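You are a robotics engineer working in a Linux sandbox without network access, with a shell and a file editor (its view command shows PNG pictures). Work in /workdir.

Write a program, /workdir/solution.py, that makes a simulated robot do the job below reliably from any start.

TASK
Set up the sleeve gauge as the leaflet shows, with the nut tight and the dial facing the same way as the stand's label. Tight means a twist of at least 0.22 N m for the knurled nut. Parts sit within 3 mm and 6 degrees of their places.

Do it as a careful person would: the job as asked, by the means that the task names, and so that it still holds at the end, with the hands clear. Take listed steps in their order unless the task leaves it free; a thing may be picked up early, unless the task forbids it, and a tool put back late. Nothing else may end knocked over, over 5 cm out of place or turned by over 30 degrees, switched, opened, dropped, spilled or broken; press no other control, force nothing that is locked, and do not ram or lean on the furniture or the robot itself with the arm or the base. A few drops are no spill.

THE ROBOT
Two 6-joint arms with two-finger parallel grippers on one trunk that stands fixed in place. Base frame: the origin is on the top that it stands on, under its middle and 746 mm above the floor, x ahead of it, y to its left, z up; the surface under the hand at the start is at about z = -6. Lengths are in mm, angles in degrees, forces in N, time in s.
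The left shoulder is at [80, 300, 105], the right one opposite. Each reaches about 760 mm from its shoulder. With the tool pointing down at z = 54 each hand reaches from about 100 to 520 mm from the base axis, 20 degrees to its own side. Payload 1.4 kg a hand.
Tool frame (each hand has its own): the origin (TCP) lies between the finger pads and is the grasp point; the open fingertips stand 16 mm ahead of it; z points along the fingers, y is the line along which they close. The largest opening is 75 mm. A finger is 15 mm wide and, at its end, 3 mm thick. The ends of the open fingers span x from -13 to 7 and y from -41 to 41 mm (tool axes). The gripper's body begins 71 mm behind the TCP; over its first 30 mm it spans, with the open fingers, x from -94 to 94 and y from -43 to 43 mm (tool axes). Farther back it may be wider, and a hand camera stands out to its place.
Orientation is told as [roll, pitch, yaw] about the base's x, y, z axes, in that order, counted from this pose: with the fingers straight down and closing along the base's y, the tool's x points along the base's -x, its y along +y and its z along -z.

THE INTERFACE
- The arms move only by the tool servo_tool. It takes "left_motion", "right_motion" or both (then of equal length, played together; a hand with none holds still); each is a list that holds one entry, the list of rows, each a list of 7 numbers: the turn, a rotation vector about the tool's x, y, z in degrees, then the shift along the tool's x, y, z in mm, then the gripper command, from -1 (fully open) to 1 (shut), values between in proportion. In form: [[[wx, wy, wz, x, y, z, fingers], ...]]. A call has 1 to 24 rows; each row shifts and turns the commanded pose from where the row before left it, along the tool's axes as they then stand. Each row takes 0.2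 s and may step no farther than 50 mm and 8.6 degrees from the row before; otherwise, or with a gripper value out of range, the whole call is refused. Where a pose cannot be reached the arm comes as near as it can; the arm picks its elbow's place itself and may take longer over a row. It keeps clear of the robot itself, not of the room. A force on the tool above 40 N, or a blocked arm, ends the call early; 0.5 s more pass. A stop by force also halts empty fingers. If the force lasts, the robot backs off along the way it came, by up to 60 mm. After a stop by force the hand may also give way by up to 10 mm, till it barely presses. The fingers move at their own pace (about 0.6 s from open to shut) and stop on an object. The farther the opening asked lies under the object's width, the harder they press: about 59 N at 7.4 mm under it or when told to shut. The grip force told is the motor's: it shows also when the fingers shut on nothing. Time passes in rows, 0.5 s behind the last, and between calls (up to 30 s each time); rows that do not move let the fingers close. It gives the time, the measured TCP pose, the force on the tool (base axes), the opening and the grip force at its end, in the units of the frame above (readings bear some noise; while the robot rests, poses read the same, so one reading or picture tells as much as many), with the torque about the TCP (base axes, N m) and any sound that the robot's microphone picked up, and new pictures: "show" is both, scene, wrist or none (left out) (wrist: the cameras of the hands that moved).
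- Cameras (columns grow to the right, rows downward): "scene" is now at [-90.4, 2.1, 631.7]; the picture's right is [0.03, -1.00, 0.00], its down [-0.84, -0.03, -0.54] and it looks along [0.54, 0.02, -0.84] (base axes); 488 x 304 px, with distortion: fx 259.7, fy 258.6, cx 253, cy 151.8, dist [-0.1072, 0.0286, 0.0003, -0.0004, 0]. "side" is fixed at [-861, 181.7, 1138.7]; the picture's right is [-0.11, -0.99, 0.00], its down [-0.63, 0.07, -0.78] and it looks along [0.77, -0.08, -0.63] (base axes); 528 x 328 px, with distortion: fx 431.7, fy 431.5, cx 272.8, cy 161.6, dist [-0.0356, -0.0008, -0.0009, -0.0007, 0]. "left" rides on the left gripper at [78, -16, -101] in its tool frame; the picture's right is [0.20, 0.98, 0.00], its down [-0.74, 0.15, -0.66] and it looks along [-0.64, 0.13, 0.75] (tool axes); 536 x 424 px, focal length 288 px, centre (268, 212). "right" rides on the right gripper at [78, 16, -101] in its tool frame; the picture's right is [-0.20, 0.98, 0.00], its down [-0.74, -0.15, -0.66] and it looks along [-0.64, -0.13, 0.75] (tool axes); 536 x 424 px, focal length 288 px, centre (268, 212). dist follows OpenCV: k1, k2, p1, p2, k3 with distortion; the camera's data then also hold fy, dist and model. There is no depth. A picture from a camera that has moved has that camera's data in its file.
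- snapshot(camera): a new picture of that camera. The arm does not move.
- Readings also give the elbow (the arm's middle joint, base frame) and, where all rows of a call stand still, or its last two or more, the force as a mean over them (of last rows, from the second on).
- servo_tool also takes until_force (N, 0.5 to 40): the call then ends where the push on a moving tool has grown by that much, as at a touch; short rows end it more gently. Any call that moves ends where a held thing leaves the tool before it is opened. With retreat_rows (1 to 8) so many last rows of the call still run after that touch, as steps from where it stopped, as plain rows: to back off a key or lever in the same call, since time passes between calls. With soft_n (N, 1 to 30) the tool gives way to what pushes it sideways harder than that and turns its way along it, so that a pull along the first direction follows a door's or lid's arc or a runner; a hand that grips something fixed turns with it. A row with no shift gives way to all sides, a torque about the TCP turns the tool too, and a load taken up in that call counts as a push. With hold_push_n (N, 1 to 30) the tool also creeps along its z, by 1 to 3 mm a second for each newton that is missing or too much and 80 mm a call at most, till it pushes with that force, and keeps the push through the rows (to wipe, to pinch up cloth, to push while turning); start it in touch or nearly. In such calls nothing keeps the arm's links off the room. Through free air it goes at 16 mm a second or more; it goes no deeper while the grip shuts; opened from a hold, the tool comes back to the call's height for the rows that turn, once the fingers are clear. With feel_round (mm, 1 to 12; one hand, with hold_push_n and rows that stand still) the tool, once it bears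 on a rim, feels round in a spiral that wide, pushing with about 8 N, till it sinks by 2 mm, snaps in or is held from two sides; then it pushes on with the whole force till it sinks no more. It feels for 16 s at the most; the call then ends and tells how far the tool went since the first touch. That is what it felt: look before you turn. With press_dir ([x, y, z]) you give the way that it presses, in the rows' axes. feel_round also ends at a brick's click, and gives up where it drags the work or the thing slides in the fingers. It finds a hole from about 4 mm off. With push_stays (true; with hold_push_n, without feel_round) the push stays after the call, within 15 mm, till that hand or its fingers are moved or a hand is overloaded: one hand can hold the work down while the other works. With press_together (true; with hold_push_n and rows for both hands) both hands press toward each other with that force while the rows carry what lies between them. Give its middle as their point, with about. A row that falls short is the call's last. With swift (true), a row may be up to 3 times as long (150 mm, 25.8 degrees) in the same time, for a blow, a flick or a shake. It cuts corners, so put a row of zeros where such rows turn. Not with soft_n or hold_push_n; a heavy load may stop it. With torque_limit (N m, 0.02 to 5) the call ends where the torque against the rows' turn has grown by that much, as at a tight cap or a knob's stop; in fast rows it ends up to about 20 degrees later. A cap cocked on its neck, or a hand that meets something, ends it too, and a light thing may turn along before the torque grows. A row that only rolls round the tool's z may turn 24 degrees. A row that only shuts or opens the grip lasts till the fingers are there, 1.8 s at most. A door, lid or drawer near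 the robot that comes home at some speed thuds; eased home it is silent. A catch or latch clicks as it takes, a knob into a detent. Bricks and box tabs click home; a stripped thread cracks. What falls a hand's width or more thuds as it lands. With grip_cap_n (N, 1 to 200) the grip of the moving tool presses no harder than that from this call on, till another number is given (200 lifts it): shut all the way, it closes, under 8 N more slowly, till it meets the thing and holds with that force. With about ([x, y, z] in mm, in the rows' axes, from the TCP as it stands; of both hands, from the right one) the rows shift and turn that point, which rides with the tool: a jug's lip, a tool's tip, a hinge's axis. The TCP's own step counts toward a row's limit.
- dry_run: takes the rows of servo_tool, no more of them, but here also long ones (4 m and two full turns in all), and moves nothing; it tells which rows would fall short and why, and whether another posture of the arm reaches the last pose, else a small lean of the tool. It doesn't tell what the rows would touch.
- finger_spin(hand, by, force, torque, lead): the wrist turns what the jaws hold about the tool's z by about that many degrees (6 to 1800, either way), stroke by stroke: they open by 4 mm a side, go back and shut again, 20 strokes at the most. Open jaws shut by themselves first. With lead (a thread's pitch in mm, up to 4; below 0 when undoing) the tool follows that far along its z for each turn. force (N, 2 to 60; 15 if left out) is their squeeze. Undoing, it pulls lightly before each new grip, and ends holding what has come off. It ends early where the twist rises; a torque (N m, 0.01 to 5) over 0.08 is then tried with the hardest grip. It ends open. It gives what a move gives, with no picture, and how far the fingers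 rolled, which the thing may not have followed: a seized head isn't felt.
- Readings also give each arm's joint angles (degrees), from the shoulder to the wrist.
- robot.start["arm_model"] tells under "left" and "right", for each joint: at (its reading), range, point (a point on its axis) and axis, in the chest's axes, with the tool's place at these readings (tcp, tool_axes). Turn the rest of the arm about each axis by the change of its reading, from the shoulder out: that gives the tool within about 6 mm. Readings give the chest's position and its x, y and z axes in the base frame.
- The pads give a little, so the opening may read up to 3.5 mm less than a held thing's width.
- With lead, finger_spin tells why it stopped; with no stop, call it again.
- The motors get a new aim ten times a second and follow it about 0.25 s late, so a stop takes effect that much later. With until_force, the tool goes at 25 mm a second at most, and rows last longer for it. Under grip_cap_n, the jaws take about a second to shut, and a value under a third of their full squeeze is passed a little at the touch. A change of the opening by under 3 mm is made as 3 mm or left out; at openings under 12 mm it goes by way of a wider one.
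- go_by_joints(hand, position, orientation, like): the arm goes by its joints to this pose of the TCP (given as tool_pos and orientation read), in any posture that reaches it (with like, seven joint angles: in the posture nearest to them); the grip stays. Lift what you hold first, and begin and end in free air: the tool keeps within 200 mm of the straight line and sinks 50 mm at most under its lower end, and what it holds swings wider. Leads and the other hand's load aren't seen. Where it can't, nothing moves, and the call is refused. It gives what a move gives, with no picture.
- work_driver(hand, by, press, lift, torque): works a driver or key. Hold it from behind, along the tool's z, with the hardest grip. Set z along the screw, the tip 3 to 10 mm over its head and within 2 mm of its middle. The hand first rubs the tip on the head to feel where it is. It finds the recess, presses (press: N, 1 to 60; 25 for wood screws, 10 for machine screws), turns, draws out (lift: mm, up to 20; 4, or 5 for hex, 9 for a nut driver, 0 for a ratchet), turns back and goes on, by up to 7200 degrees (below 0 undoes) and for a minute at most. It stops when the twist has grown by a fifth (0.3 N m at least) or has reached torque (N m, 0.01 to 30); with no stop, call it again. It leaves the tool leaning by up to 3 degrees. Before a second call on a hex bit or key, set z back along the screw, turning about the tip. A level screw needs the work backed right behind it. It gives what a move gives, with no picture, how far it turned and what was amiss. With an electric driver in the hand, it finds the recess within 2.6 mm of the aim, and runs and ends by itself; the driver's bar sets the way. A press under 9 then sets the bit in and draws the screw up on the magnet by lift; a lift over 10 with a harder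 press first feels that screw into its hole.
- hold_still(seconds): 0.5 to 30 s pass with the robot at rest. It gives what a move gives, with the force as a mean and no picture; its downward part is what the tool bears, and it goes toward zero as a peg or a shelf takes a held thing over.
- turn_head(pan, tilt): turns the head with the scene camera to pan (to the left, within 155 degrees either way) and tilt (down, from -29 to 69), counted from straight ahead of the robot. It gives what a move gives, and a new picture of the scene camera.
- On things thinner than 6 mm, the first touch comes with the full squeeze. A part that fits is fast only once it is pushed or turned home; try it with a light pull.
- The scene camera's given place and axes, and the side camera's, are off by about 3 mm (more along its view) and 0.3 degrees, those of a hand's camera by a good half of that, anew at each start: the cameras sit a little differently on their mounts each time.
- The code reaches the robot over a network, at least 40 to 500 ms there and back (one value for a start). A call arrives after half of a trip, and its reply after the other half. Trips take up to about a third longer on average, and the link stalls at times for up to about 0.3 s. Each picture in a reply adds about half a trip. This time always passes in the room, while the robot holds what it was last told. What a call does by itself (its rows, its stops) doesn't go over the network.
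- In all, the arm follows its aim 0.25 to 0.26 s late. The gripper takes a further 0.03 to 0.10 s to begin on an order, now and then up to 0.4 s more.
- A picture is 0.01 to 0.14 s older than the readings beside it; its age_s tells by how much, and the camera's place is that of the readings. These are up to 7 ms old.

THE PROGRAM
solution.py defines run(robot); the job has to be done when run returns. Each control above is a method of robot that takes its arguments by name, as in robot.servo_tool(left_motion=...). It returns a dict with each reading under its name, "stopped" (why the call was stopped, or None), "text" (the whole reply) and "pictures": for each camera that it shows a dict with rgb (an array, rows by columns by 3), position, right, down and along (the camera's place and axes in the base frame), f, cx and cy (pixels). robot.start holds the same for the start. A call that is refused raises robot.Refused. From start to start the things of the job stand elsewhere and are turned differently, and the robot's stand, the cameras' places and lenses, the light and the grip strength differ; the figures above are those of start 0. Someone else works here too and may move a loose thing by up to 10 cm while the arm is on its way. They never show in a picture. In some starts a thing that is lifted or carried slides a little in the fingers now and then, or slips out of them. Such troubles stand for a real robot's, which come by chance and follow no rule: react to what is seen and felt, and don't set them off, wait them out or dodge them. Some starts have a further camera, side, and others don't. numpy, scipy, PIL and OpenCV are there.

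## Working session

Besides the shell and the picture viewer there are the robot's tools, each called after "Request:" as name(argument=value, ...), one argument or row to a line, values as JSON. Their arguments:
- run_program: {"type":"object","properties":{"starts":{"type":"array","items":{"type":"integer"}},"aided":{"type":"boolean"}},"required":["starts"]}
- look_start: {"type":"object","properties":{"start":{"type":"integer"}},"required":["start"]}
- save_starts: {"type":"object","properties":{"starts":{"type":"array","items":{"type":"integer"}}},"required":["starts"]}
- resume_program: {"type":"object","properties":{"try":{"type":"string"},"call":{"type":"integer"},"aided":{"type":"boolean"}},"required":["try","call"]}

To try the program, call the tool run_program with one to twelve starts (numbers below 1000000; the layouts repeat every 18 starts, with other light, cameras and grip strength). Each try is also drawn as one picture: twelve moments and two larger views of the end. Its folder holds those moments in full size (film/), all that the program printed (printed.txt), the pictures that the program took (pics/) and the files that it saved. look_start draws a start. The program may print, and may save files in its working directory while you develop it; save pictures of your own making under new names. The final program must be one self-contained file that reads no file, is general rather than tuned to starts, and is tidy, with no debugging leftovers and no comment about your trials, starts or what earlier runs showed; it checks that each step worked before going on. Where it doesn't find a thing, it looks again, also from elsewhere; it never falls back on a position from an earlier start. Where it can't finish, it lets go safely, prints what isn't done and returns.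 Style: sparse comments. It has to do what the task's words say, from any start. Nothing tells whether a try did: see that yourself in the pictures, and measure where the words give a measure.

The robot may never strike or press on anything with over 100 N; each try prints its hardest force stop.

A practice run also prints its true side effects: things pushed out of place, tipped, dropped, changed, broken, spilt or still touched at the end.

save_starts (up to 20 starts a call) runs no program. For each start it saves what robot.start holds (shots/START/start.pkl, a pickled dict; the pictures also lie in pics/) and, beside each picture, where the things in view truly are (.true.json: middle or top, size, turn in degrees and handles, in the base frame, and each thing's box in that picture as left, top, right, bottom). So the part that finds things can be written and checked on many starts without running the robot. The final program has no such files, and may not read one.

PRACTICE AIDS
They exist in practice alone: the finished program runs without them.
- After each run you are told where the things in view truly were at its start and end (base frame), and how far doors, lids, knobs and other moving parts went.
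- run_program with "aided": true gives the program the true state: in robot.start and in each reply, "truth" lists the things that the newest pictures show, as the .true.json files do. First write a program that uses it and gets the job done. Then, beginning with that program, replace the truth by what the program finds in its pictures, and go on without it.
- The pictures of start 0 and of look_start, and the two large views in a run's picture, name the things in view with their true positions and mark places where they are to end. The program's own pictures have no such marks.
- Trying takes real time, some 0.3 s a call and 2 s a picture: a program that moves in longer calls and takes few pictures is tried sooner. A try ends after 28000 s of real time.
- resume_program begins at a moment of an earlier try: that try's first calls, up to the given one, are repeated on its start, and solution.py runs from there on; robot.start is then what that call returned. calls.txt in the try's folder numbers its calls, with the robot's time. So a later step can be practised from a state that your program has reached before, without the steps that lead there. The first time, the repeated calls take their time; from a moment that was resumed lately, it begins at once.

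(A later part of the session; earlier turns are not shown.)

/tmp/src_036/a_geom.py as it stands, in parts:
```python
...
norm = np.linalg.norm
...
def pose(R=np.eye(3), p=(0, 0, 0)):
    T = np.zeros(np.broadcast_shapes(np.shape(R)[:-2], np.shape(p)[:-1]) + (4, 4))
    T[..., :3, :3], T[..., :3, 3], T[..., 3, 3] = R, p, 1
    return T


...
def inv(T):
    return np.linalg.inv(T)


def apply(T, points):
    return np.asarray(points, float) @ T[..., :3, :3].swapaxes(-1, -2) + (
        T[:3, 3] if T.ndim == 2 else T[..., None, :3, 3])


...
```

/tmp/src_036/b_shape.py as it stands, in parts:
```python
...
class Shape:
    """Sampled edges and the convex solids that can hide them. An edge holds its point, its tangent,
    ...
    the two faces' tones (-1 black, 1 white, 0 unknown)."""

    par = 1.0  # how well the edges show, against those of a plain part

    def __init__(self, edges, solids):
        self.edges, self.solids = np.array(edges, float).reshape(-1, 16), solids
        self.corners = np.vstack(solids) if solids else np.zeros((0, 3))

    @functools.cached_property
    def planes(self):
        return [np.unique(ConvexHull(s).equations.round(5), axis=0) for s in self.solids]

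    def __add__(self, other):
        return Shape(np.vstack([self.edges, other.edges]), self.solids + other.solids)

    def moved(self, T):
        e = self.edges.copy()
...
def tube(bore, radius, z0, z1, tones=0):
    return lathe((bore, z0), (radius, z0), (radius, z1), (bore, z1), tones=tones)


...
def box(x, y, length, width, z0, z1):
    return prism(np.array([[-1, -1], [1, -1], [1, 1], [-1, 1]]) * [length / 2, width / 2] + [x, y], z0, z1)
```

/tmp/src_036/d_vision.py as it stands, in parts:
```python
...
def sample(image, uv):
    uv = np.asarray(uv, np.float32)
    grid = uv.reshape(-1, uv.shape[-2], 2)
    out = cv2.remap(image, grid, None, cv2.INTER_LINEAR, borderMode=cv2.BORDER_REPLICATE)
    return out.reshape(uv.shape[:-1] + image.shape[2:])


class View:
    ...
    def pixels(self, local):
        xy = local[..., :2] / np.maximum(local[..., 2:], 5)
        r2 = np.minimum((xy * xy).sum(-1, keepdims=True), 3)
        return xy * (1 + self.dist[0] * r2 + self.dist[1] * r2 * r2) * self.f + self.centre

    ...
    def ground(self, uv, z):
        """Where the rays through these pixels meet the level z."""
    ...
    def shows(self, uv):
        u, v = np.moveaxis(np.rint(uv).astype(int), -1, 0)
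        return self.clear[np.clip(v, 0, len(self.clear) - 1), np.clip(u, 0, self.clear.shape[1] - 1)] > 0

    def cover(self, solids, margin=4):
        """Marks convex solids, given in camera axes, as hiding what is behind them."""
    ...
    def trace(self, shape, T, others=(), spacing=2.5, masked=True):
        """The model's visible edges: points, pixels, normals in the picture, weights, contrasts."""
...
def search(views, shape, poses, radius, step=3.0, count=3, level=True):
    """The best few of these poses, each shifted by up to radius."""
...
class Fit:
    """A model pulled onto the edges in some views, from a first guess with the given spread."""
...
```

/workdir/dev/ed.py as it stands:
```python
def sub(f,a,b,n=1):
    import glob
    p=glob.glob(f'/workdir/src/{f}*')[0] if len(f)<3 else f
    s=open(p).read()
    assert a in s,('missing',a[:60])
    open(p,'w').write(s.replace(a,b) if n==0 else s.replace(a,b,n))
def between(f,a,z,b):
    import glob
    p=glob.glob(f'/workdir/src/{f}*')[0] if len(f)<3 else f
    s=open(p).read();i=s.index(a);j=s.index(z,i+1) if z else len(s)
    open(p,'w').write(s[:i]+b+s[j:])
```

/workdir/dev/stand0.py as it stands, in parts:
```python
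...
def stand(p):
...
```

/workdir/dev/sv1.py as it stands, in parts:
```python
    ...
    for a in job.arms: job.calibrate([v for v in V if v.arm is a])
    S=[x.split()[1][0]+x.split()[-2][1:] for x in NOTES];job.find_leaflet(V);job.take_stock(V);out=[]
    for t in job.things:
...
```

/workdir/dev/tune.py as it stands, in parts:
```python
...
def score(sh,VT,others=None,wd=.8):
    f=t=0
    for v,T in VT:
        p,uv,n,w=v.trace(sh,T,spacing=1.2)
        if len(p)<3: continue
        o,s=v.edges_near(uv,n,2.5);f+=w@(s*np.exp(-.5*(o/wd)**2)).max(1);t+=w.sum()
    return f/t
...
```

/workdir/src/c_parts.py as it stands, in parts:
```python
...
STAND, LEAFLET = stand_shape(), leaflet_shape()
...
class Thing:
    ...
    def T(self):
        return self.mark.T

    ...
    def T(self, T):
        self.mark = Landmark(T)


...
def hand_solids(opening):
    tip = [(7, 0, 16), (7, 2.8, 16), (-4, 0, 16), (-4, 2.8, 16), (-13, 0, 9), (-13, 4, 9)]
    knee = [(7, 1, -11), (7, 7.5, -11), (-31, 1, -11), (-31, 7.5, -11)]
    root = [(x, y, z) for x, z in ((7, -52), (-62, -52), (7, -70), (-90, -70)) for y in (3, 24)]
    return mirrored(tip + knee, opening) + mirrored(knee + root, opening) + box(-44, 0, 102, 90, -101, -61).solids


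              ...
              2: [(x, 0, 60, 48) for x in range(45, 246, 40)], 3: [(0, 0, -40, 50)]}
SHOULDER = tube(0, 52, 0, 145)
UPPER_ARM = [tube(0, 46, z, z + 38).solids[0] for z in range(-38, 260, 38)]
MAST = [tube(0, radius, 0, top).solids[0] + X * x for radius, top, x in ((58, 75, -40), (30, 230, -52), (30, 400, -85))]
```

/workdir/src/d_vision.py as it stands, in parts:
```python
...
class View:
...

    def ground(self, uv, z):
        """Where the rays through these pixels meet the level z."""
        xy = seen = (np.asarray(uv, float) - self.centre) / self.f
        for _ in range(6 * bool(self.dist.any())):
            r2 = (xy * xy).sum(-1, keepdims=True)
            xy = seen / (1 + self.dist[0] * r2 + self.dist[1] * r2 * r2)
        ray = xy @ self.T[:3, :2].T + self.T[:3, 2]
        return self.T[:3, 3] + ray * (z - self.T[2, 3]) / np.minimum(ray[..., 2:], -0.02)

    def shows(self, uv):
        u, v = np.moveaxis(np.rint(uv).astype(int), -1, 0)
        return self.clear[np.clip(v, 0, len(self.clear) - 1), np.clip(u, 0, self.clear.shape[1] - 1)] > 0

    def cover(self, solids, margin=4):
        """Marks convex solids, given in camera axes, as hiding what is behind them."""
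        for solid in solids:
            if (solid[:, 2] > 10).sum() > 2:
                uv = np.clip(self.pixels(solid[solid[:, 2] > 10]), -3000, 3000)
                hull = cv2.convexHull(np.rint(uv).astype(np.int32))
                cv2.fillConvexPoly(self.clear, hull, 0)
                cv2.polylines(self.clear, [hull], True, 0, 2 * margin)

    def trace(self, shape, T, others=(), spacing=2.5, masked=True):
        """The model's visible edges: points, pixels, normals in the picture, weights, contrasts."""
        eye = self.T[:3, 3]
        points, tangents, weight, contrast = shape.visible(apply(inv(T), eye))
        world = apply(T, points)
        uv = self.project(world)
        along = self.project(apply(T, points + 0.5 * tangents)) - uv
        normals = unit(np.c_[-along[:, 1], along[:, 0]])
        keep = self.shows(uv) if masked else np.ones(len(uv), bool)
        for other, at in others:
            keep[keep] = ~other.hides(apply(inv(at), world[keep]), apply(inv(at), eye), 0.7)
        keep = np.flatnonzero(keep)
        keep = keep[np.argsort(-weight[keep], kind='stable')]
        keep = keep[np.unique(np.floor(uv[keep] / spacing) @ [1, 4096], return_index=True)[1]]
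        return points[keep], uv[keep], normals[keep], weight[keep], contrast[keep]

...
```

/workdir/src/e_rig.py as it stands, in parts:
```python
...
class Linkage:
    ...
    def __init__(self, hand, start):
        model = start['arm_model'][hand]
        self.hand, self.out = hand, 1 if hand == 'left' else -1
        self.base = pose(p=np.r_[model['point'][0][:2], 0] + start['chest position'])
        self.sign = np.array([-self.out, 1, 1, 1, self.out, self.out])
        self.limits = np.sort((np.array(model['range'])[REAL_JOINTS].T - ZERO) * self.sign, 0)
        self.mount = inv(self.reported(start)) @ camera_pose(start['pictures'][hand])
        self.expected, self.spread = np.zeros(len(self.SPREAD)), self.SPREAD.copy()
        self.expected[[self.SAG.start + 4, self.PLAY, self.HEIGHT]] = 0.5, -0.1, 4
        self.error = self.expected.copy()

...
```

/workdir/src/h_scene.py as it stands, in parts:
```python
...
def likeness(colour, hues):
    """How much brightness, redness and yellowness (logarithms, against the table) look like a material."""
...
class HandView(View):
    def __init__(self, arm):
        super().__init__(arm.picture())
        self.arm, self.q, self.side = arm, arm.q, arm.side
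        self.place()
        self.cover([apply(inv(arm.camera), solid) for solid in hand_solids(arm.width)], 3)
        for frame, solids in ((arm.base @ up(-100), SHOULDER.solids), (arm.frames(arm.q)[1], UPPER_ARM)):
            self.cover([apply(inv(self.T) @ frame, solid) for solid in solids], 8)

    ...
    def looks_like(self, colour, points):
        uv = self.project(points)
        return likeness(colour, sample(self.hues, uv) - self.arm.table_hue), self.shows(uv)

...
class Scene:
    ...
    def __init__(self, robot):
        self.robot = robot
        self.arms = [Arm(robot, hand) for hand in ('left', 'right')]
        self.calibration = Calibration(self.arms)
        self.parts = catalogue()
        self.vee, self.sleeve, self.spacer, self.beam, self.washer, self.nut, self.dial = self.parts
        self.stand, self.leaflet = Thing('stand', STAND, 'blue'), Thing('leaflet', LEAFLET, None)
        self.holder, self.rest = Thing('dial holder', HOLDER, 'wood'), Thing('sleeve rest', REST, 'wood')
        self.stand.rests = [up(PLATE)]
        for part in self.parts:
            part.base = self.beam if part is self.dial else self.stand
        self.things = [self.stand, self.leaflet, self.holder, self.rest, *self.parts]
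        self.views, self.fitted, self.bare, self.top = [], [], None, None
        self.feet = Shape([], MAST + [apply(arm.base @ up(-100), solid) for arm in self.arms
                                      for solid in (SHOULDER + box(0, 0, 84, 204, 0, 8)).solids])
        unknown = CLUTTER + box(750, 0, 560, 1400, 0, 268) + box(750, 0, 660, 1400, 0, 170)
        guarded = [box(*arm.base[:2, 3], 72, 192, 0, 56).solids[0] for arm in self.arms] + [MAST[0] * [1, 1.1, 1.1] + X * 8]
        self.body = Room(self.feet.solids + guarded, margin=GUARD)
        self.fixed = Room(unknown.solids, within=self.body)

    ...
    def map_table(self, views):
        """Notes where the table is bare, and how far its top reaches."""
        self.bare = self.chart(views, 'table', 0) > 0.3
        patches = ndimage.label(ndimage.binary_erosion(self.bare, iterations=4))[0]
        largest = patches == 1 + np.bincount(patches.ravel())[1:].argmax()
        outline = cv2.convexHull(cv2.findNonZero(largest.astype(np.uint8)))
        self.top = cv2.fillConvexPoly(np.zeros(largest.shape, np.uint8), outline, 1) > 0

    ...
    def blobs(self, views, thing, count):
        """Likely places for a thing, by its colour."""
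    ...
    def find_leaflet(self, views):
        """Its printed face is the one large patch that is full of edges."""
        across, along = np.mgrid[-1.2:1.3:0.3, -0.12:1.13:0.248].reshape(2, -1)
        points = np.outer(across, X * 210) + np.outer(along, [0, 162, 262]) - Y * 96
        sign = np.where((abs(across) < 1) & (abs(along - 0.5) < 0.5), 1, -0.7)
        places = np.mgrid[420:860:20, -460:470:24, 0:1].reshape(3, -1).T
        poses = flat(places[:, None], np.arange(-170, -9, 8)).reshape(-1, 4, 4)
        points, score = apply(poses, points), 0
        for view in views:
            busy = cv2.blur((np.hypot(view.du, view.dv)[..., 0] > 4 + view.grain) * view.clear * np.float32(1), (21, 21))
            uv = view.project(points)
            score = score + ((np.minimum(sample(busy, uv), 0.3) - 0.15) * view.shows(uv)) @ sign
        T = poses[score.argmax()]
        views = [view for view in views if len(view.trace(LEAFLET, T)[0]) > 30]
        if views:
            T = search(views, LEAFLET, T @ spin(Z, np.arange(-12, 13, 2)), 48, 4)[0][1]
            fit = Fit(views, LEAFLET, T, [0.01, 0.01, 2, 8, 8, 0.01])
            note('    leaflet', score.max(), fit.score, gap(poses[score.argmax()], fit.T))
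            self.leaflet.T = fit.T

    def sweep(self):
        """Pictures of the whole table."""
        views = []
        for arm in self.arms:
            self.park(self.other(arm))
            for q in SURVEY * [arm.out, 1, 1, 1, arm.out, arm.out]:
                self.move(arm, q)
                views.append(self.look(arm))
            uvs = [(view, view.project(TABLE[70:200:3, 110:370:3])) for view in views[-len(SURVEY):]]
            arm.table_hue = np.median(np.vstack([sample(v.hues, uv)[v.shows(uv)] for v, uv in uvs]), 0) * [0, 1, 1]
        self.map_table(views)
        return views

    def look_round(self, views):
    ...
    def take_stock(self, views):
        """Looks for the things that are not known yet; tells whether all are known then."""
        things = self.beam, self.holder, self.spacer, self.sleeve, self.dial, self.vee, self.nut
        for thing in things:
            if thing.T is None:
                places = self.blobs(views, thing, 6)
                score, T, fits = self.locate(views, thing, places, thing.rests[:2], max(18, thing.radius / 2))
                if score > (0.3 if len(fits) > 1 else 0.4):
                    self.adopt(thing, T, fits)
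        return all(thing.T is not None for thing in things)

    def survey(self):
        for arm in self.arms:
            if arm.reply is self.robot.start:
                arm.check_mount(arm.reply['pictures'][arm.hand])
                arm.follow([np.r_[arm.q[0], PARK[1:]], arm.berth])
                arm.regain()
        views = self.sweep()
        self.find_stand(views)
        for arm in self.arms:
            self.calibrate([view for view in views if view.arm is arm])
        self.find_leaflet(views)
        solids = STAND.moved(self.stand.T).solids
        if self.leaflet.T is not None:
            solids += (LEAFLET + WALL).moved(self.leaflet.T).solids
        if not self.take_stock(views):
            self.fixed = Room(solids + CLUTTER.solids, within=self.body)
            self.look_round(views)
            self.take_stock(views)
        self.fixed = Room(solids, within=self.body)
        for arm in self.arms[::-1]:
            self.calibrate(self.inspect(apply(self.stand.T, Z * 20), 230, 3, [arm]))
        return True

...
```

View /workdir/v/a.png

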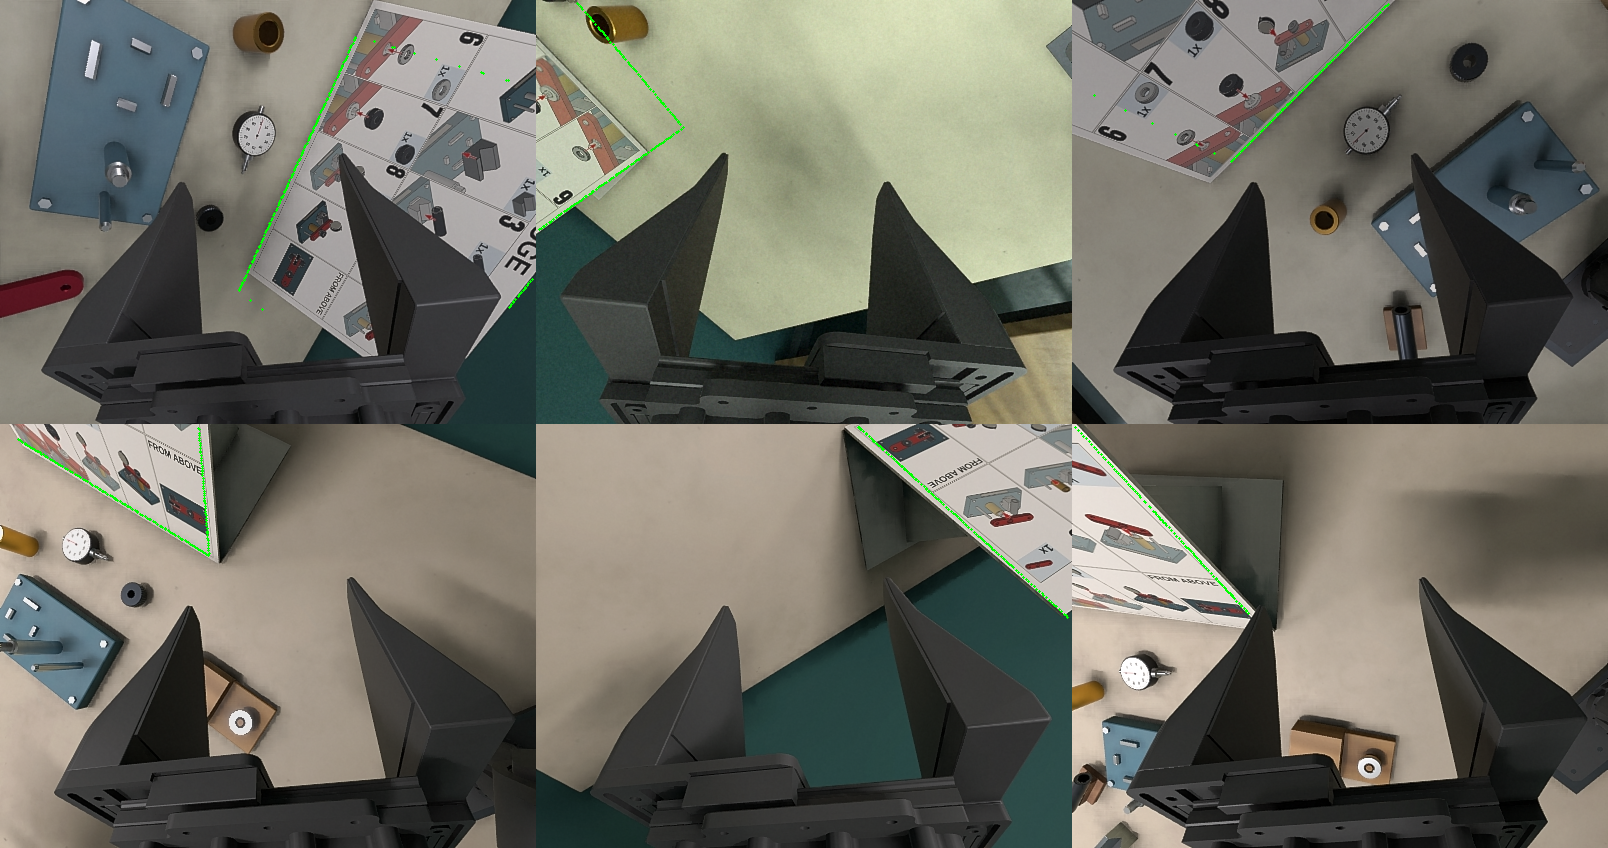

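```bash
cd /workdir && sed -n 1,62p src/b_shape.py | grep -n "def \|class " ; grep -n "cover(\|\.ground(" src/*.py; cat > /tmp/e.py <<'E'
import sys;sys.path.insert(0,'dev')
from ed import *
between('d','    def ground(','    def shows(','')
between('d','    def cover(','    def trace(','''    def uncovered(self, solids, margin):
        """The clear pixels that these convex solids, given in camera axes, do not hide."""
        clear = self.clear.copy()
        for solid in solids:
            if (solid[:, 2] > 10).sum() > 2:
                uv = np.clip(self.pixels(solid[solid[:, 2] > 10]), -3000, 3000)
                hull = cv2.convexHull(np.rint(uv).astype(np.int32))
                cv2.fillConvexPoly(clear, hull, 0)
                cv2.polylines(clear, [hull], True, 0, 2 * margin)
        return clear

''')
between('h','        self.place()\n','    @functools','''        self.clear = self.uncovered([apply(inv(arm.camera), solid) for solid in hand_solids(arm.width)], 3)
        self.place()

    def place(self):
        frames = self.arm.frames(self.q, self.side)
        self.T = frames[-1] @ self.arm.camera
        links = (self.arm.pedestal, FOOT.solids), (frames[1], UPPER_ARM)
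        self.past_arm = self.uncovered([apply(inv(self.T) @ F, solid) for F, solids in links for solid in solids], 6)

''')
sub('h','''        return likeness(colour, sample(self.hues, uv) - self.arm.table_hue), self.shows(uv)''','''        return likeness(colour, sample(self.hues, uv) - self.arm.table_hue) * sample(self.past_arm, uv), self.shows(uv)''')
sub('c','SHOULDER = tube(0, 52, 0, 145)','FOOT = tube(0, 52, 0, 145) + box(0, 0, 84, 204, 0, 8)')
between('h','        self.feet = Shape(','        unknown =','        self.feet = Shape([], MAST + [apply(arm.pedestal, solid) for arm in self.arms for solid in FOOT.solids])\n')
sub('e','''        self.sign =''','''        self.pedestal = pose(p=self.base[:3, 3] * [1, 1, 0])
        self.sign =''')
sub('h','''        self.top = cv2.fillConvexPoly(np.zeros(largest.shape, np.uint8), outline, 1) > 0''','''        self.top = ndimage.binary_erosion(cv2.fillConvexPoly(np.zeros(largest.shape), outline, 1), iterations=8)''')
sub('h','''        self.find_leaflet(views)
''','''        self.map_table(views)
        self.find_leaflet(views)
''')
sub('h','''        T = poses[score.argmax()]
''','''        T, outline = poses[score.argmax()], Shape(LEAFLET.edges, [])
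''')
sub('h','view.trace(LEAFLET, T)','view.trace(outline, T)');sub('h','search(views, LEAFLET,','search(views, outline,');sub('h','Fit(views, LEAFLET,','Fit(views, outline,')
sub('/workdir/dev/sv1.py','job.find_leaflet(V)','job.map_table(V);job.find_leaflet(V)')
E
python /tmp/e.py; grep -n "chest position\|LINKS =" src/*.py;  OMP_NUM_THREADS=1 timeout 560 python dev/sv1.py 036_start101 036_start119 027_start49 029_start45 030_start43 029_start50 028_start37 036_start50013 027_start29 030_start51 027_start48 027_start47 036_start115 | cut -d'|' -f1,3 | sed 's/ [lr]\.[0-9]*//g' & OMP_NUM_THREADS=1 timeout 560 python dev/sv1.py 024_start12 024_start16 024_start17 024_start5 024_start8 024_start9 025_start18 025_start19 025_start20 025_start21 025_start22 026_start31 026_start32 026_start33 | cut -d'|' -f1,3 | sed 's/ [lr]\.[0-9]*//g'; wait
```

```text
5:class Shape:
12:    def __init__(self, edges, solids):
17:    def planes(self):
20:    def __add__(self, other):
23:    def moved(self, T):
29:    def stressed(self):
32:    def holds(self, points):
35:    def hides(self, points, eye, grow=-0.3):
46:    def visible(self, eye):
57:def edge(p, q, right, left, crease=0.6, tone=0):
src/d_vision.py:70:    def cover(self, solids, margin=4):
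src/h_scene.py:38:        self.cover([apply(inv(arm.camera), solid) for solid in hand_solids(arm.width)], 3)
src/h_scene.py:40:            self.cover([apply(inv(self.T) @ frame, solid) for solid in solids], 8)
src/i_job.py:220:    def recover(self):
src/j_job.py:146:                    self.recover()
src/j_job.py:174:        self.recover()
src/a_geom.py:107:LINKS = np.array([[0, 0, 0], [20, 0, 0], [0, 0, 264], [245, 0, 60], [0, 0, -74], [0, 0, 0]], float)
src/e_rig.py:16:        self.base = pose(p=np.r_[model['point'][0][:2], 0] + start['chest position'])
101 | lea 5 hol 1(64/20) blo 1(63/29) sle 1(48/28) spa 2(45/13) arm 13(78/0) nut 1(63/34) dia 9(58/17) 19s
119 | lea 7 hol 2(64/20) blo 0(68/30) sle 1(53/28) spa 1(48/8) arm 13(81/0) nut 1(65/25) dia 9(56/0) 19s
49 | lea 5 hol 1(63/9) blo 2(61/17) sle 2(78/0) spa 1(78/15) arm 13(83/0) nut 2(64/21) dia inf(16/12) 15s
45 | lea 7 hol inf(30/16) blo 1(73/11) sle 0(80/11) spa 0(75/0) arm 14(71/0) nut 1(73/39) dia 9(71/6) 18s
43 | lea 8 hol 3(55/7) blo 3(57/39) sle 3(66/32) spa 5(69/5) arm 12(63/0) nut 3(51/19) dia 11(45/0) 23s
50 | lea 4 hol 2(57/26) blo 1(61/10) sle 1(74/0) spa 1(77/9) arm 14(75/0) nut 1(59/2) dia 10(62/9) 20s
37 | lea 3 hol 0(41/8) blo 1(60/31) sle 2(75/0) spa 2(75/0) arm 12(77/0) nut 1(67/27) dia 8(50/0) 23s
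50013 | lea 3 hol 1(36/7) blo 1(62/21) sle 1(76/0) spa 1(79/0) arm 12(76/0) nut 1(73/22) dia 9(69/23) 26s
29 | lea 17 hol 1(66/10) blo 4(60/23) sle 5(70/0) spa 5(81/0) arm 11(82/0) nut 4(72/31) dia 11(66/9) 21s
51 | lea 3 hol 1(67/19) blo 1(66/29) sle 1(79/23) spa 2(82/0) arm 12(75/0) nut 1(72/9) dia 10(66/7) 22s
48 | lea 8 hol 2(65/30) blo 2(66/31) sle 2(79/0) spa 2(81/8) arm 13(73/0) nut 1(75/40) dia 12(60/0) 20s
47 | lea 16 hol 1(53/8) blo 5(60/23) sle 7(68/27) spa 6(82/0) arm 11(82/0) nut 4(70/18) dia 10(67/18) 21s
115 | lea 5 hol 2(56/23) blo 1(66/23) sle 2(72/0) spa 2(74/0) arm 11(69/0) nut 2(60/29) dia 9(64/18) 20s
12 | lea 12 hol 2(62/30) blo 2(66/21) sle 1(78/0) spa 2(68/0) arm 13(71/0) nut 2(75/11) dia 11(64/12) 20s
16 | lea 8 hol 2(63/7) blo 1(61/8) sle 2(73/43) spa 1(81/14) arm 13(74/0) nut 1(63/8) dia 11(64/24) 19s
17 | lea 7 hol 2(50/23) blo 0(63/26) sle 2(75/0) spa 2(76/0) arm 12(58/0) nut 2(63/17) dia 12(54/5) 18s
5 | lea 5 hol 3(59/6) blo 2(63/12) sle 1(79/0) spa 2(71/18) arm 14(77/0) nut 2(54/29) dia 8(64/15) 20s
8 | lea 6 hol 1(61/26) blo 1(67/28) sle 1(73/45) spa 1(73/12) arm 13(77/0) nut 1(61/21) dia 10(65/0) 19s
9 | lea 5 hol 1(49/23) blo 1(69/14) sle 0(78/11) spa 1(75/0) arm 14(76/0) nut 0(66/31) dia 10(61/5) 17s
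18 | lea 5 hol 2(55/20) blo 1(65/10) sle 1(72/0) spa 1(68/0) arm 12(70/0) nut 0(63/27) dia 7(57/12) 24s
19 | lea 6 hol 1(59/9) blo 0(61/33) sle 2(74/0) spa 1(70/12) arm 12(75/0) nut 1(58/22) dia 8(52/23) 24s
20 | lea 7 hol 2(63/32) blo 2(55/34) sle 2(66/62) spa 2(72/0) arm 13(77/0) nut 2(61/17) dia 9(61/12) 22s
21 | lea 6 hol 2(61/5) blo 2(65/11) sle 2(75/39) spa 2(79/6) arm 13(72/0) nut 1(66/25) dia 11(53/5) 20s
22 | lea 9 hol 3(52/21) blo 1(58/14) sle 1(66/0) spa 1(70/0) arm 14(69/0) nut 3(67/19) dia 7(62/16) 18s
31 | lea 5 hol 1(55/9) blo 2(59/22) sle 2(78/0) spa 2(76/16) arm 13(60/0) OFF nut 3(70/28) dia inf(17/21) 16s
32 | lea 4 hol 2(57/26) blo 1(63/18) sle 1(78/15) spa 0(80/0) arm 14(75/0) nut 1(60/23) dia 11(60/0) 20s
33 | lea 4 hol 1(60/18) blo 2(56/24) sle 2(72/23) spa 3(75/0) arm 12(70/0) nut 1(63/8) dia 11(52/7) 24s
```

```bash
cd /workdir && cat > /tmp/e.py <<'E'
import sys;sys.path.insert(0,'dev')
from ed import *
sub('h','''                places = self.blobs(views, thing, 6)
''','''                places = [p for p in self.blobs(views, thing, 7) if norm(p - self.stand.T[:3, 3]) < 480]
''')
E
python /tmp/e.py; dev/b; python -c "import solution"; rm -f notes.txt; sed -n '/def look_round/,/def sight/p' src/h_scene.py
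```

```text
    def look_round(self, views):
        """Adds pictures of the places round the stand that these views show poorly."""
        for point in apply(self.stand.T, circle(1, 10) * [330, 220, 0]):
            if max(view.worth(circle(50, 8) + point) for view in views) < 0.6 and self.body.distance(point) > 10:
                views += self.inspect(point, 330, 1)
        self.map_table(views)

    def take_stock(self, views):
        """Looks for the things that are not known yet; tells whether all are known then."""
        things = self.beam, self.holder, self.spacer, self.sleeve, self.dial, self.vee, self.nut
        for thing in things:
            if thing.T is None:
                places = [p for p in self.blobs(views, thing, 7) if norm(p - self.stand.T[:3, 3]) < 480]
                score, T, fits = self.locate(views, thing, places, thing.rests[:2], max(18, thing.radius / 2))
                if score > (0.3 if len(fits) > 1 else 0.4):
                    self.adopt(thing, T, fits)
        return all(thing.T is not None for thing in things)

    def survey(self):
        for arm in self.arms:
            if arm.reply is self.robot.start:
                arm.check_mount(arm.reply['pictures'][arm.hand])
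                arm.follow([np.r_[arm.q[0], PARK[1:]], arm.berth])
                arm.regain()
        views = self.sweep()
        self.find_stand(views)
        for arm in self.arms:
            self.calibrate([view for view in views if view.arm is arm])
        self.map_table(views)
        self.find_leaflet(views)
        solids = STAND.moved(self.stand.T).solids
        if self.leaflet.T is not None:
            solids += (LEAFLET + WALL).moved(self.leaflet.T).solids
        if not self.take_stock(views):
            self.fixed = Room(solids + CLUTTER.solids, within=self.body)
            self.look_round(views)
            self.take_stock(views)
        self.fixed = Room(solids, within=self.body)
        for arm in self.arms[::-1]:
            self.calibrate(self.inspect(apply(self.stand.T, Z * 20), 230, 3, [arm]))
        return True

    def sight(self, view, thing, doubt=1.0):
```

Request:
run_program(
  starts=[101,137,155,169,67,63],
  aided=true,
)

```text
start 101: the program ran to its end; ended at 1161 s after 755 calls; force stops 0; side effects: none; picture: runs/037_start101/film.png
truly, at the start (base frame, mm): vee block middle [84.0, -124.0, 13.0], turned -142.0 degrees; test sleeve middle [198.0, -96.0, 27.0], turned -134.0 degrees; brass spacer middle [366.0, -164.0, 26.0], turned 31.0 degrees; gauge arm middle [114.0, -481.0, 4.0], turned -170.0 degrees; thick washer middle [231.0, -603.0, 23.0], turned -105.0 degrees; dial gauge middle [389.0, -279.0, 7.0], turned -8.0 degrees; knurled nut middle [344.0, -387.0, 7.0], turned -178.0 degrees; leaflet middle [568.0, -318.0, 131.0], turned -104.0 degrees; sleeve rest middle [198.0, -96.0, 9.0], turned -134.0 degrees; dial holder middle [241.0, -564.0, 13.0], turned -105.0 degrees
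truly, at the end (base frame, mm): vee block middle [250.0, -225.0, 35.0], turned 77.0 degrees; test sleeve middle [249.0, -225.0, 53.0], turned 77.0 degrees; brass spacer middle [233.0, -297.0, 48.0], turned 54.0 degrees; gauge arm middle [236.0, -286.0, 81.0], turned -104.0 degrees; thick washer middle [232.0, -297.0, 90.0], turned -41.0 degrees; dial gauge middle [250.0, -225.0, 110.0], turned -104.0 degrees; knurled nut middle [233.0, -297.0, 102.0], turned -147.0 degrees; dial holder middle [241.0, -564.0, 13.0], turned -105.0 degrees; sleeve rest middle [198.0, -96.0, 9.0], turned -134.0 degrees; leaflet middle [568.0, -318.0, 131.0], turned -104.0 degrees
The gauge is set up.

start 137: the program ran to its end; ended at 1142 s after 738 calls; force stops 0; side effects: none; picture: runs/037_start137/film.png
truly, at the start (base frame, mm): vee block middle [84.0, -124.0, 12.0], turned -142.0 degrees; test sleeve middle [198.0, -96.0, 26.0], turned -134.0 degrees; brass spacer middle [366.0, -164.0, 25.0], turned 31.0 degrees; gauge arm middle [114.0, -481.0, 3.0], turned -170.0 degrees; thick washer middle [231.0, -603.0, 22.0], turned -105.0 degrees; dial gauge middle [389.0, -279.0, 6.0], turned -8.0 degrees; knurled nut middle [344.0, -387.0, 6.0], turned -178.0 degrees; leaflet middle [568.0, -318.0, 130.0], turned -104.0 degrees; sleeve rest middle [198.0, -96.0, 8.0], turned -134.0 degrees; dial holder middle [241.0, -564.0, 12.0], turned -105.0 degrees
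truly, at the end (base frame, mm): vee block middle [250.0, -224.0, 34.0], turned 76.0 degrees; test sleeve middle [250.0, -224.0, 52.0], turned 76.0 degrees; brass spacer middle [232.0, -297.0, 47.0], turned 54.0 degrees; gauge arm middle [236.0, -285.0, 80.0], turned -104.0 degrees; thick washer middle [232.0, -297.0, 89.0], turned 18.0 degrees; dial gauge middle [250.0, -224.0, 109.0], turned -104.0 degrees; knurled nut middle [233.0, -297.0, 101.0], turned -77.0 degrees; dial holder middle [241.0, -564.0, 12.0], turned -105.0 degrees; sleeve rest middle [198.0, -96.0, 8.0], turned -134.0 degrees; leaflet middle [568.0, -318.0, 130.0], turned -104.0 degrees
The gauge is set up.

start 155: the program ran to its end; ended at 1250 s after 738 calls; force stops 0; side effects: none; picture: runs/037_start155/film.png
truly, at the start (base frame, mm): vee block middle [84.0, -124.0, 14.0], turned -142.0 degrees; test sleeve middle [198.0, -96.0, 28.0], turned -134.0 degrees; brass spacer middle [366.0, -164.0, 26.0], turned 31.0 degrees; gauge arm middle [114.0, -481.0, 5.0], turned -170.0 degrees; thick washer middle [231.0, -603.0, 24.0], turned -105.0 degrees; dial gauge middle [389.0, -279.0, 8.0], turned -8.0 degrees; knurled nut middle [344.0, -387.0, 8.0], turned -178.0 degrees; leaflet middle [568.0, -318.0, 132.0], turned -104.0 degrees; sleeve rest middle [198.0, -96.0, 10.0], turned -134.0 degrees; dial holder middle [241.0, -564.0, 14.0], turned -105.0 degrees
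truly, at the end (base frame, mm): vee block middle [250.0, -225.0, 36.0], turned 76.0 degrees; test sleeve middle [251.0, -225.0, 54.0], turned -104.0 degrees; brass spacer middle [233.0, -297.0, 48.0], turned 58.0 degrees; gauge arm middle [236.0, -285.0, 82.0], turned -104.0 degrees; thick washer middle [233.0, -297.0, 91.0], turned -30.0 degrees; dial gauge middle [251.0, -225.0, 111.0], turned -105.0 degrees; knurled nut middle [233.0, -297.0, 103.0], turned -79.0 degrees; dial holder middle [241.0, -564.0, 14.0], turned -105.0 degrees; sleeve rest middle [198.0, -96.0, 10.0], turned -134.0 degrees; leaflet middle [568.0, -318.0, 132.0], turned -104.0 degrees
The gauge is set up.

start 169: the program ran to its end; ended at 1366 s after 840 calls; force stops 0; side effects: none; picture: runs/037_start169/film.png
truly, at the start (base frame, mm): vee block middle [493.0, 218.0, 10.0], turned 98.0 degrees; test sleeve middle [409.0, 381.0, 24.0], turned -67.0 degrees; brass spacer middle [479.0, -89.0, 23.0], turned -10.0 degrees; gauge arm middle [212.0, -171.0, 1.0], turned 63.0 degrees; thick washer middle [289.0, -247.0, 20.0], turned -115.0 degrees; dial gauge middle [77.0, -138.0, 4.0], turned -81.0 degrees; knurled nut middle [407.0, -155.0, 4.0], turned 62.0 degrees; sleeve rest middle [409.0, 381.0, 6.0], turned -67.0 degrees; dial holder middle [306.0, -210.0, 10.0], turned -115.0 degrees; leaflet middle [661.0, -61.0, 128.0], turned -108.0 degrees
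truly, at the end (base frame, mm): vee block middle [331.0, 121.0, 32.0], turned 75.0 degrees; test sleeve middle [330.0, 121.0, 50.0], turned -105.0 degrees; brass spacer middle [312.0, 48.0, 45.0], turned 22.0 degrees; gauge arm middle [316.0, 61.0, 78.0], turned -105.0 degrees; thick washer middle [312.0, 49.0, 87.0], turned -78.0 degrees; dial gauge middle [332.0, 121.0, 108.0], turned -106.0 degrees; knurled nut middle [312.0, 49.0, 99.0], turned 113.0 degrees; dial holder middle [305.0, -210.0, 10.0], turned -115.0 degrees
The gauge is set up.

start 67: the program ran to its end; ended at 1470 s after 938 calls; force stops 0; side effects: none; picture: runs/037_start67/film.png
truly, at the start (base frame, mm): vee block middle [290.0, 181.0, 14.0], turned -156.0 degrees; test sleeve middle [246.0, 312.0, 28.0], turned -109.0 degrees; brass spacer middle [371.0, 36.0, 26.0], turned 19.0 degrees; gauge arm middle [34.0, -144.0, 5.0], turned -149.0 degrees; thick washer middle [402.0, -257.0, 24.0], turned -52.0 degrees; dial gauge middle [181.0, -50.0, 21.0], turned 64.0 degrees; knurled nut middle [421.0, -19.0, 8.0], turned -22.0 degrees; dial holder middle [377.0, -225.0, 14.0], turned -52.0 degrees; sleeve rest middle [246.0, 312.0, 10.0], turned -109.0 degrees; leaflet middle [610.0, 7.0, 131.0], turned -97.0 degrees
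truly, at the end (base frame, mm): vee block middle [262.0, 39.0, 36.0], turned -81.0 degrees; test sleeve middle [261.0, 39.0, 53.0], turned -81.0 degrees; brass spacer middle [272.0, -35.0, 48.0], turned 72.0 degrees; gauge arm middle [271.0, -22.0, 82.0], turned -82.0 degrees; thick washer middle [273.0, -35.0, 91.0], turned 62.0 degrees; dial gauge middle [262.0, 40.0, 111.0], turned -82.0 degrees; knurled nut middle [272.0, -35.0, 103.0], turned 19.0 degrees; sleeve rest middle [246.0, 312.0, 10.0], turned -109.0 degrees; dial holder middle [377.0, -225.0, 14.0], turned -52.0 degrees
The gauge is set up.

start 63: the program ran to its end; ended at 3914 s after 1772 calls; force stops 0; side effects: none; picture: runs/037_start63/film.png
truly, at the start (base frame, mm): vee block middle [468.0, 293.0, 5.0], turned -178.0 degrees; test sleeve middle [310.0, 213.0, 19.0], turned -85.0 degrees; brass spacer middle [215.0, 87.0, 18.0], turned 109.0 degrees; gauge arm middle [250.0, -194.0, -4.0], turned -101.0 degrees; thick washer middle [402.0, -336.0, 15.0], turned -88.0 degrees; dial gauge middle [504.0, -88.0, -1.0], turned 94.0 degrees; knurled nut middle [475.0, 46.0, -1.0], turned 112.0 degrees; dial holder middle [400.0, -296.0, 5.0], turned -88.0 degrees; sleeve rest middle [310.0, 213.0, 1.0], turned -85.0 degrees; leaflet middle [704.0, 26.0, 123.0], turned -76.0 degrees
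truly, at the end (base frame, mm): vee block middle [326.0, 35.0, 27.0], turned -78.0 degrees; test sleeve middle [326.0, 35.0, 45.0], turned -78.0 degrees; brass spacer middle [340.0, -38.0, 40.0], turned 107.0 degrees; gauge arm middle [338.0, -25.0, 73.0], turned -78.0 degrees; dial gauge middle [399.0, -262.0, 44.0], turned 172.0 degrees; knurled nut middle [341.0, -38.0, 94.0], turned 106.0 degrees; sleeve rest middle [310.0, 212.0, 1.0], turned -85.0 degrees; dial holder middle [400.0, -296.0, 5.0], turned -88.0 degrees
Not done: dial
```

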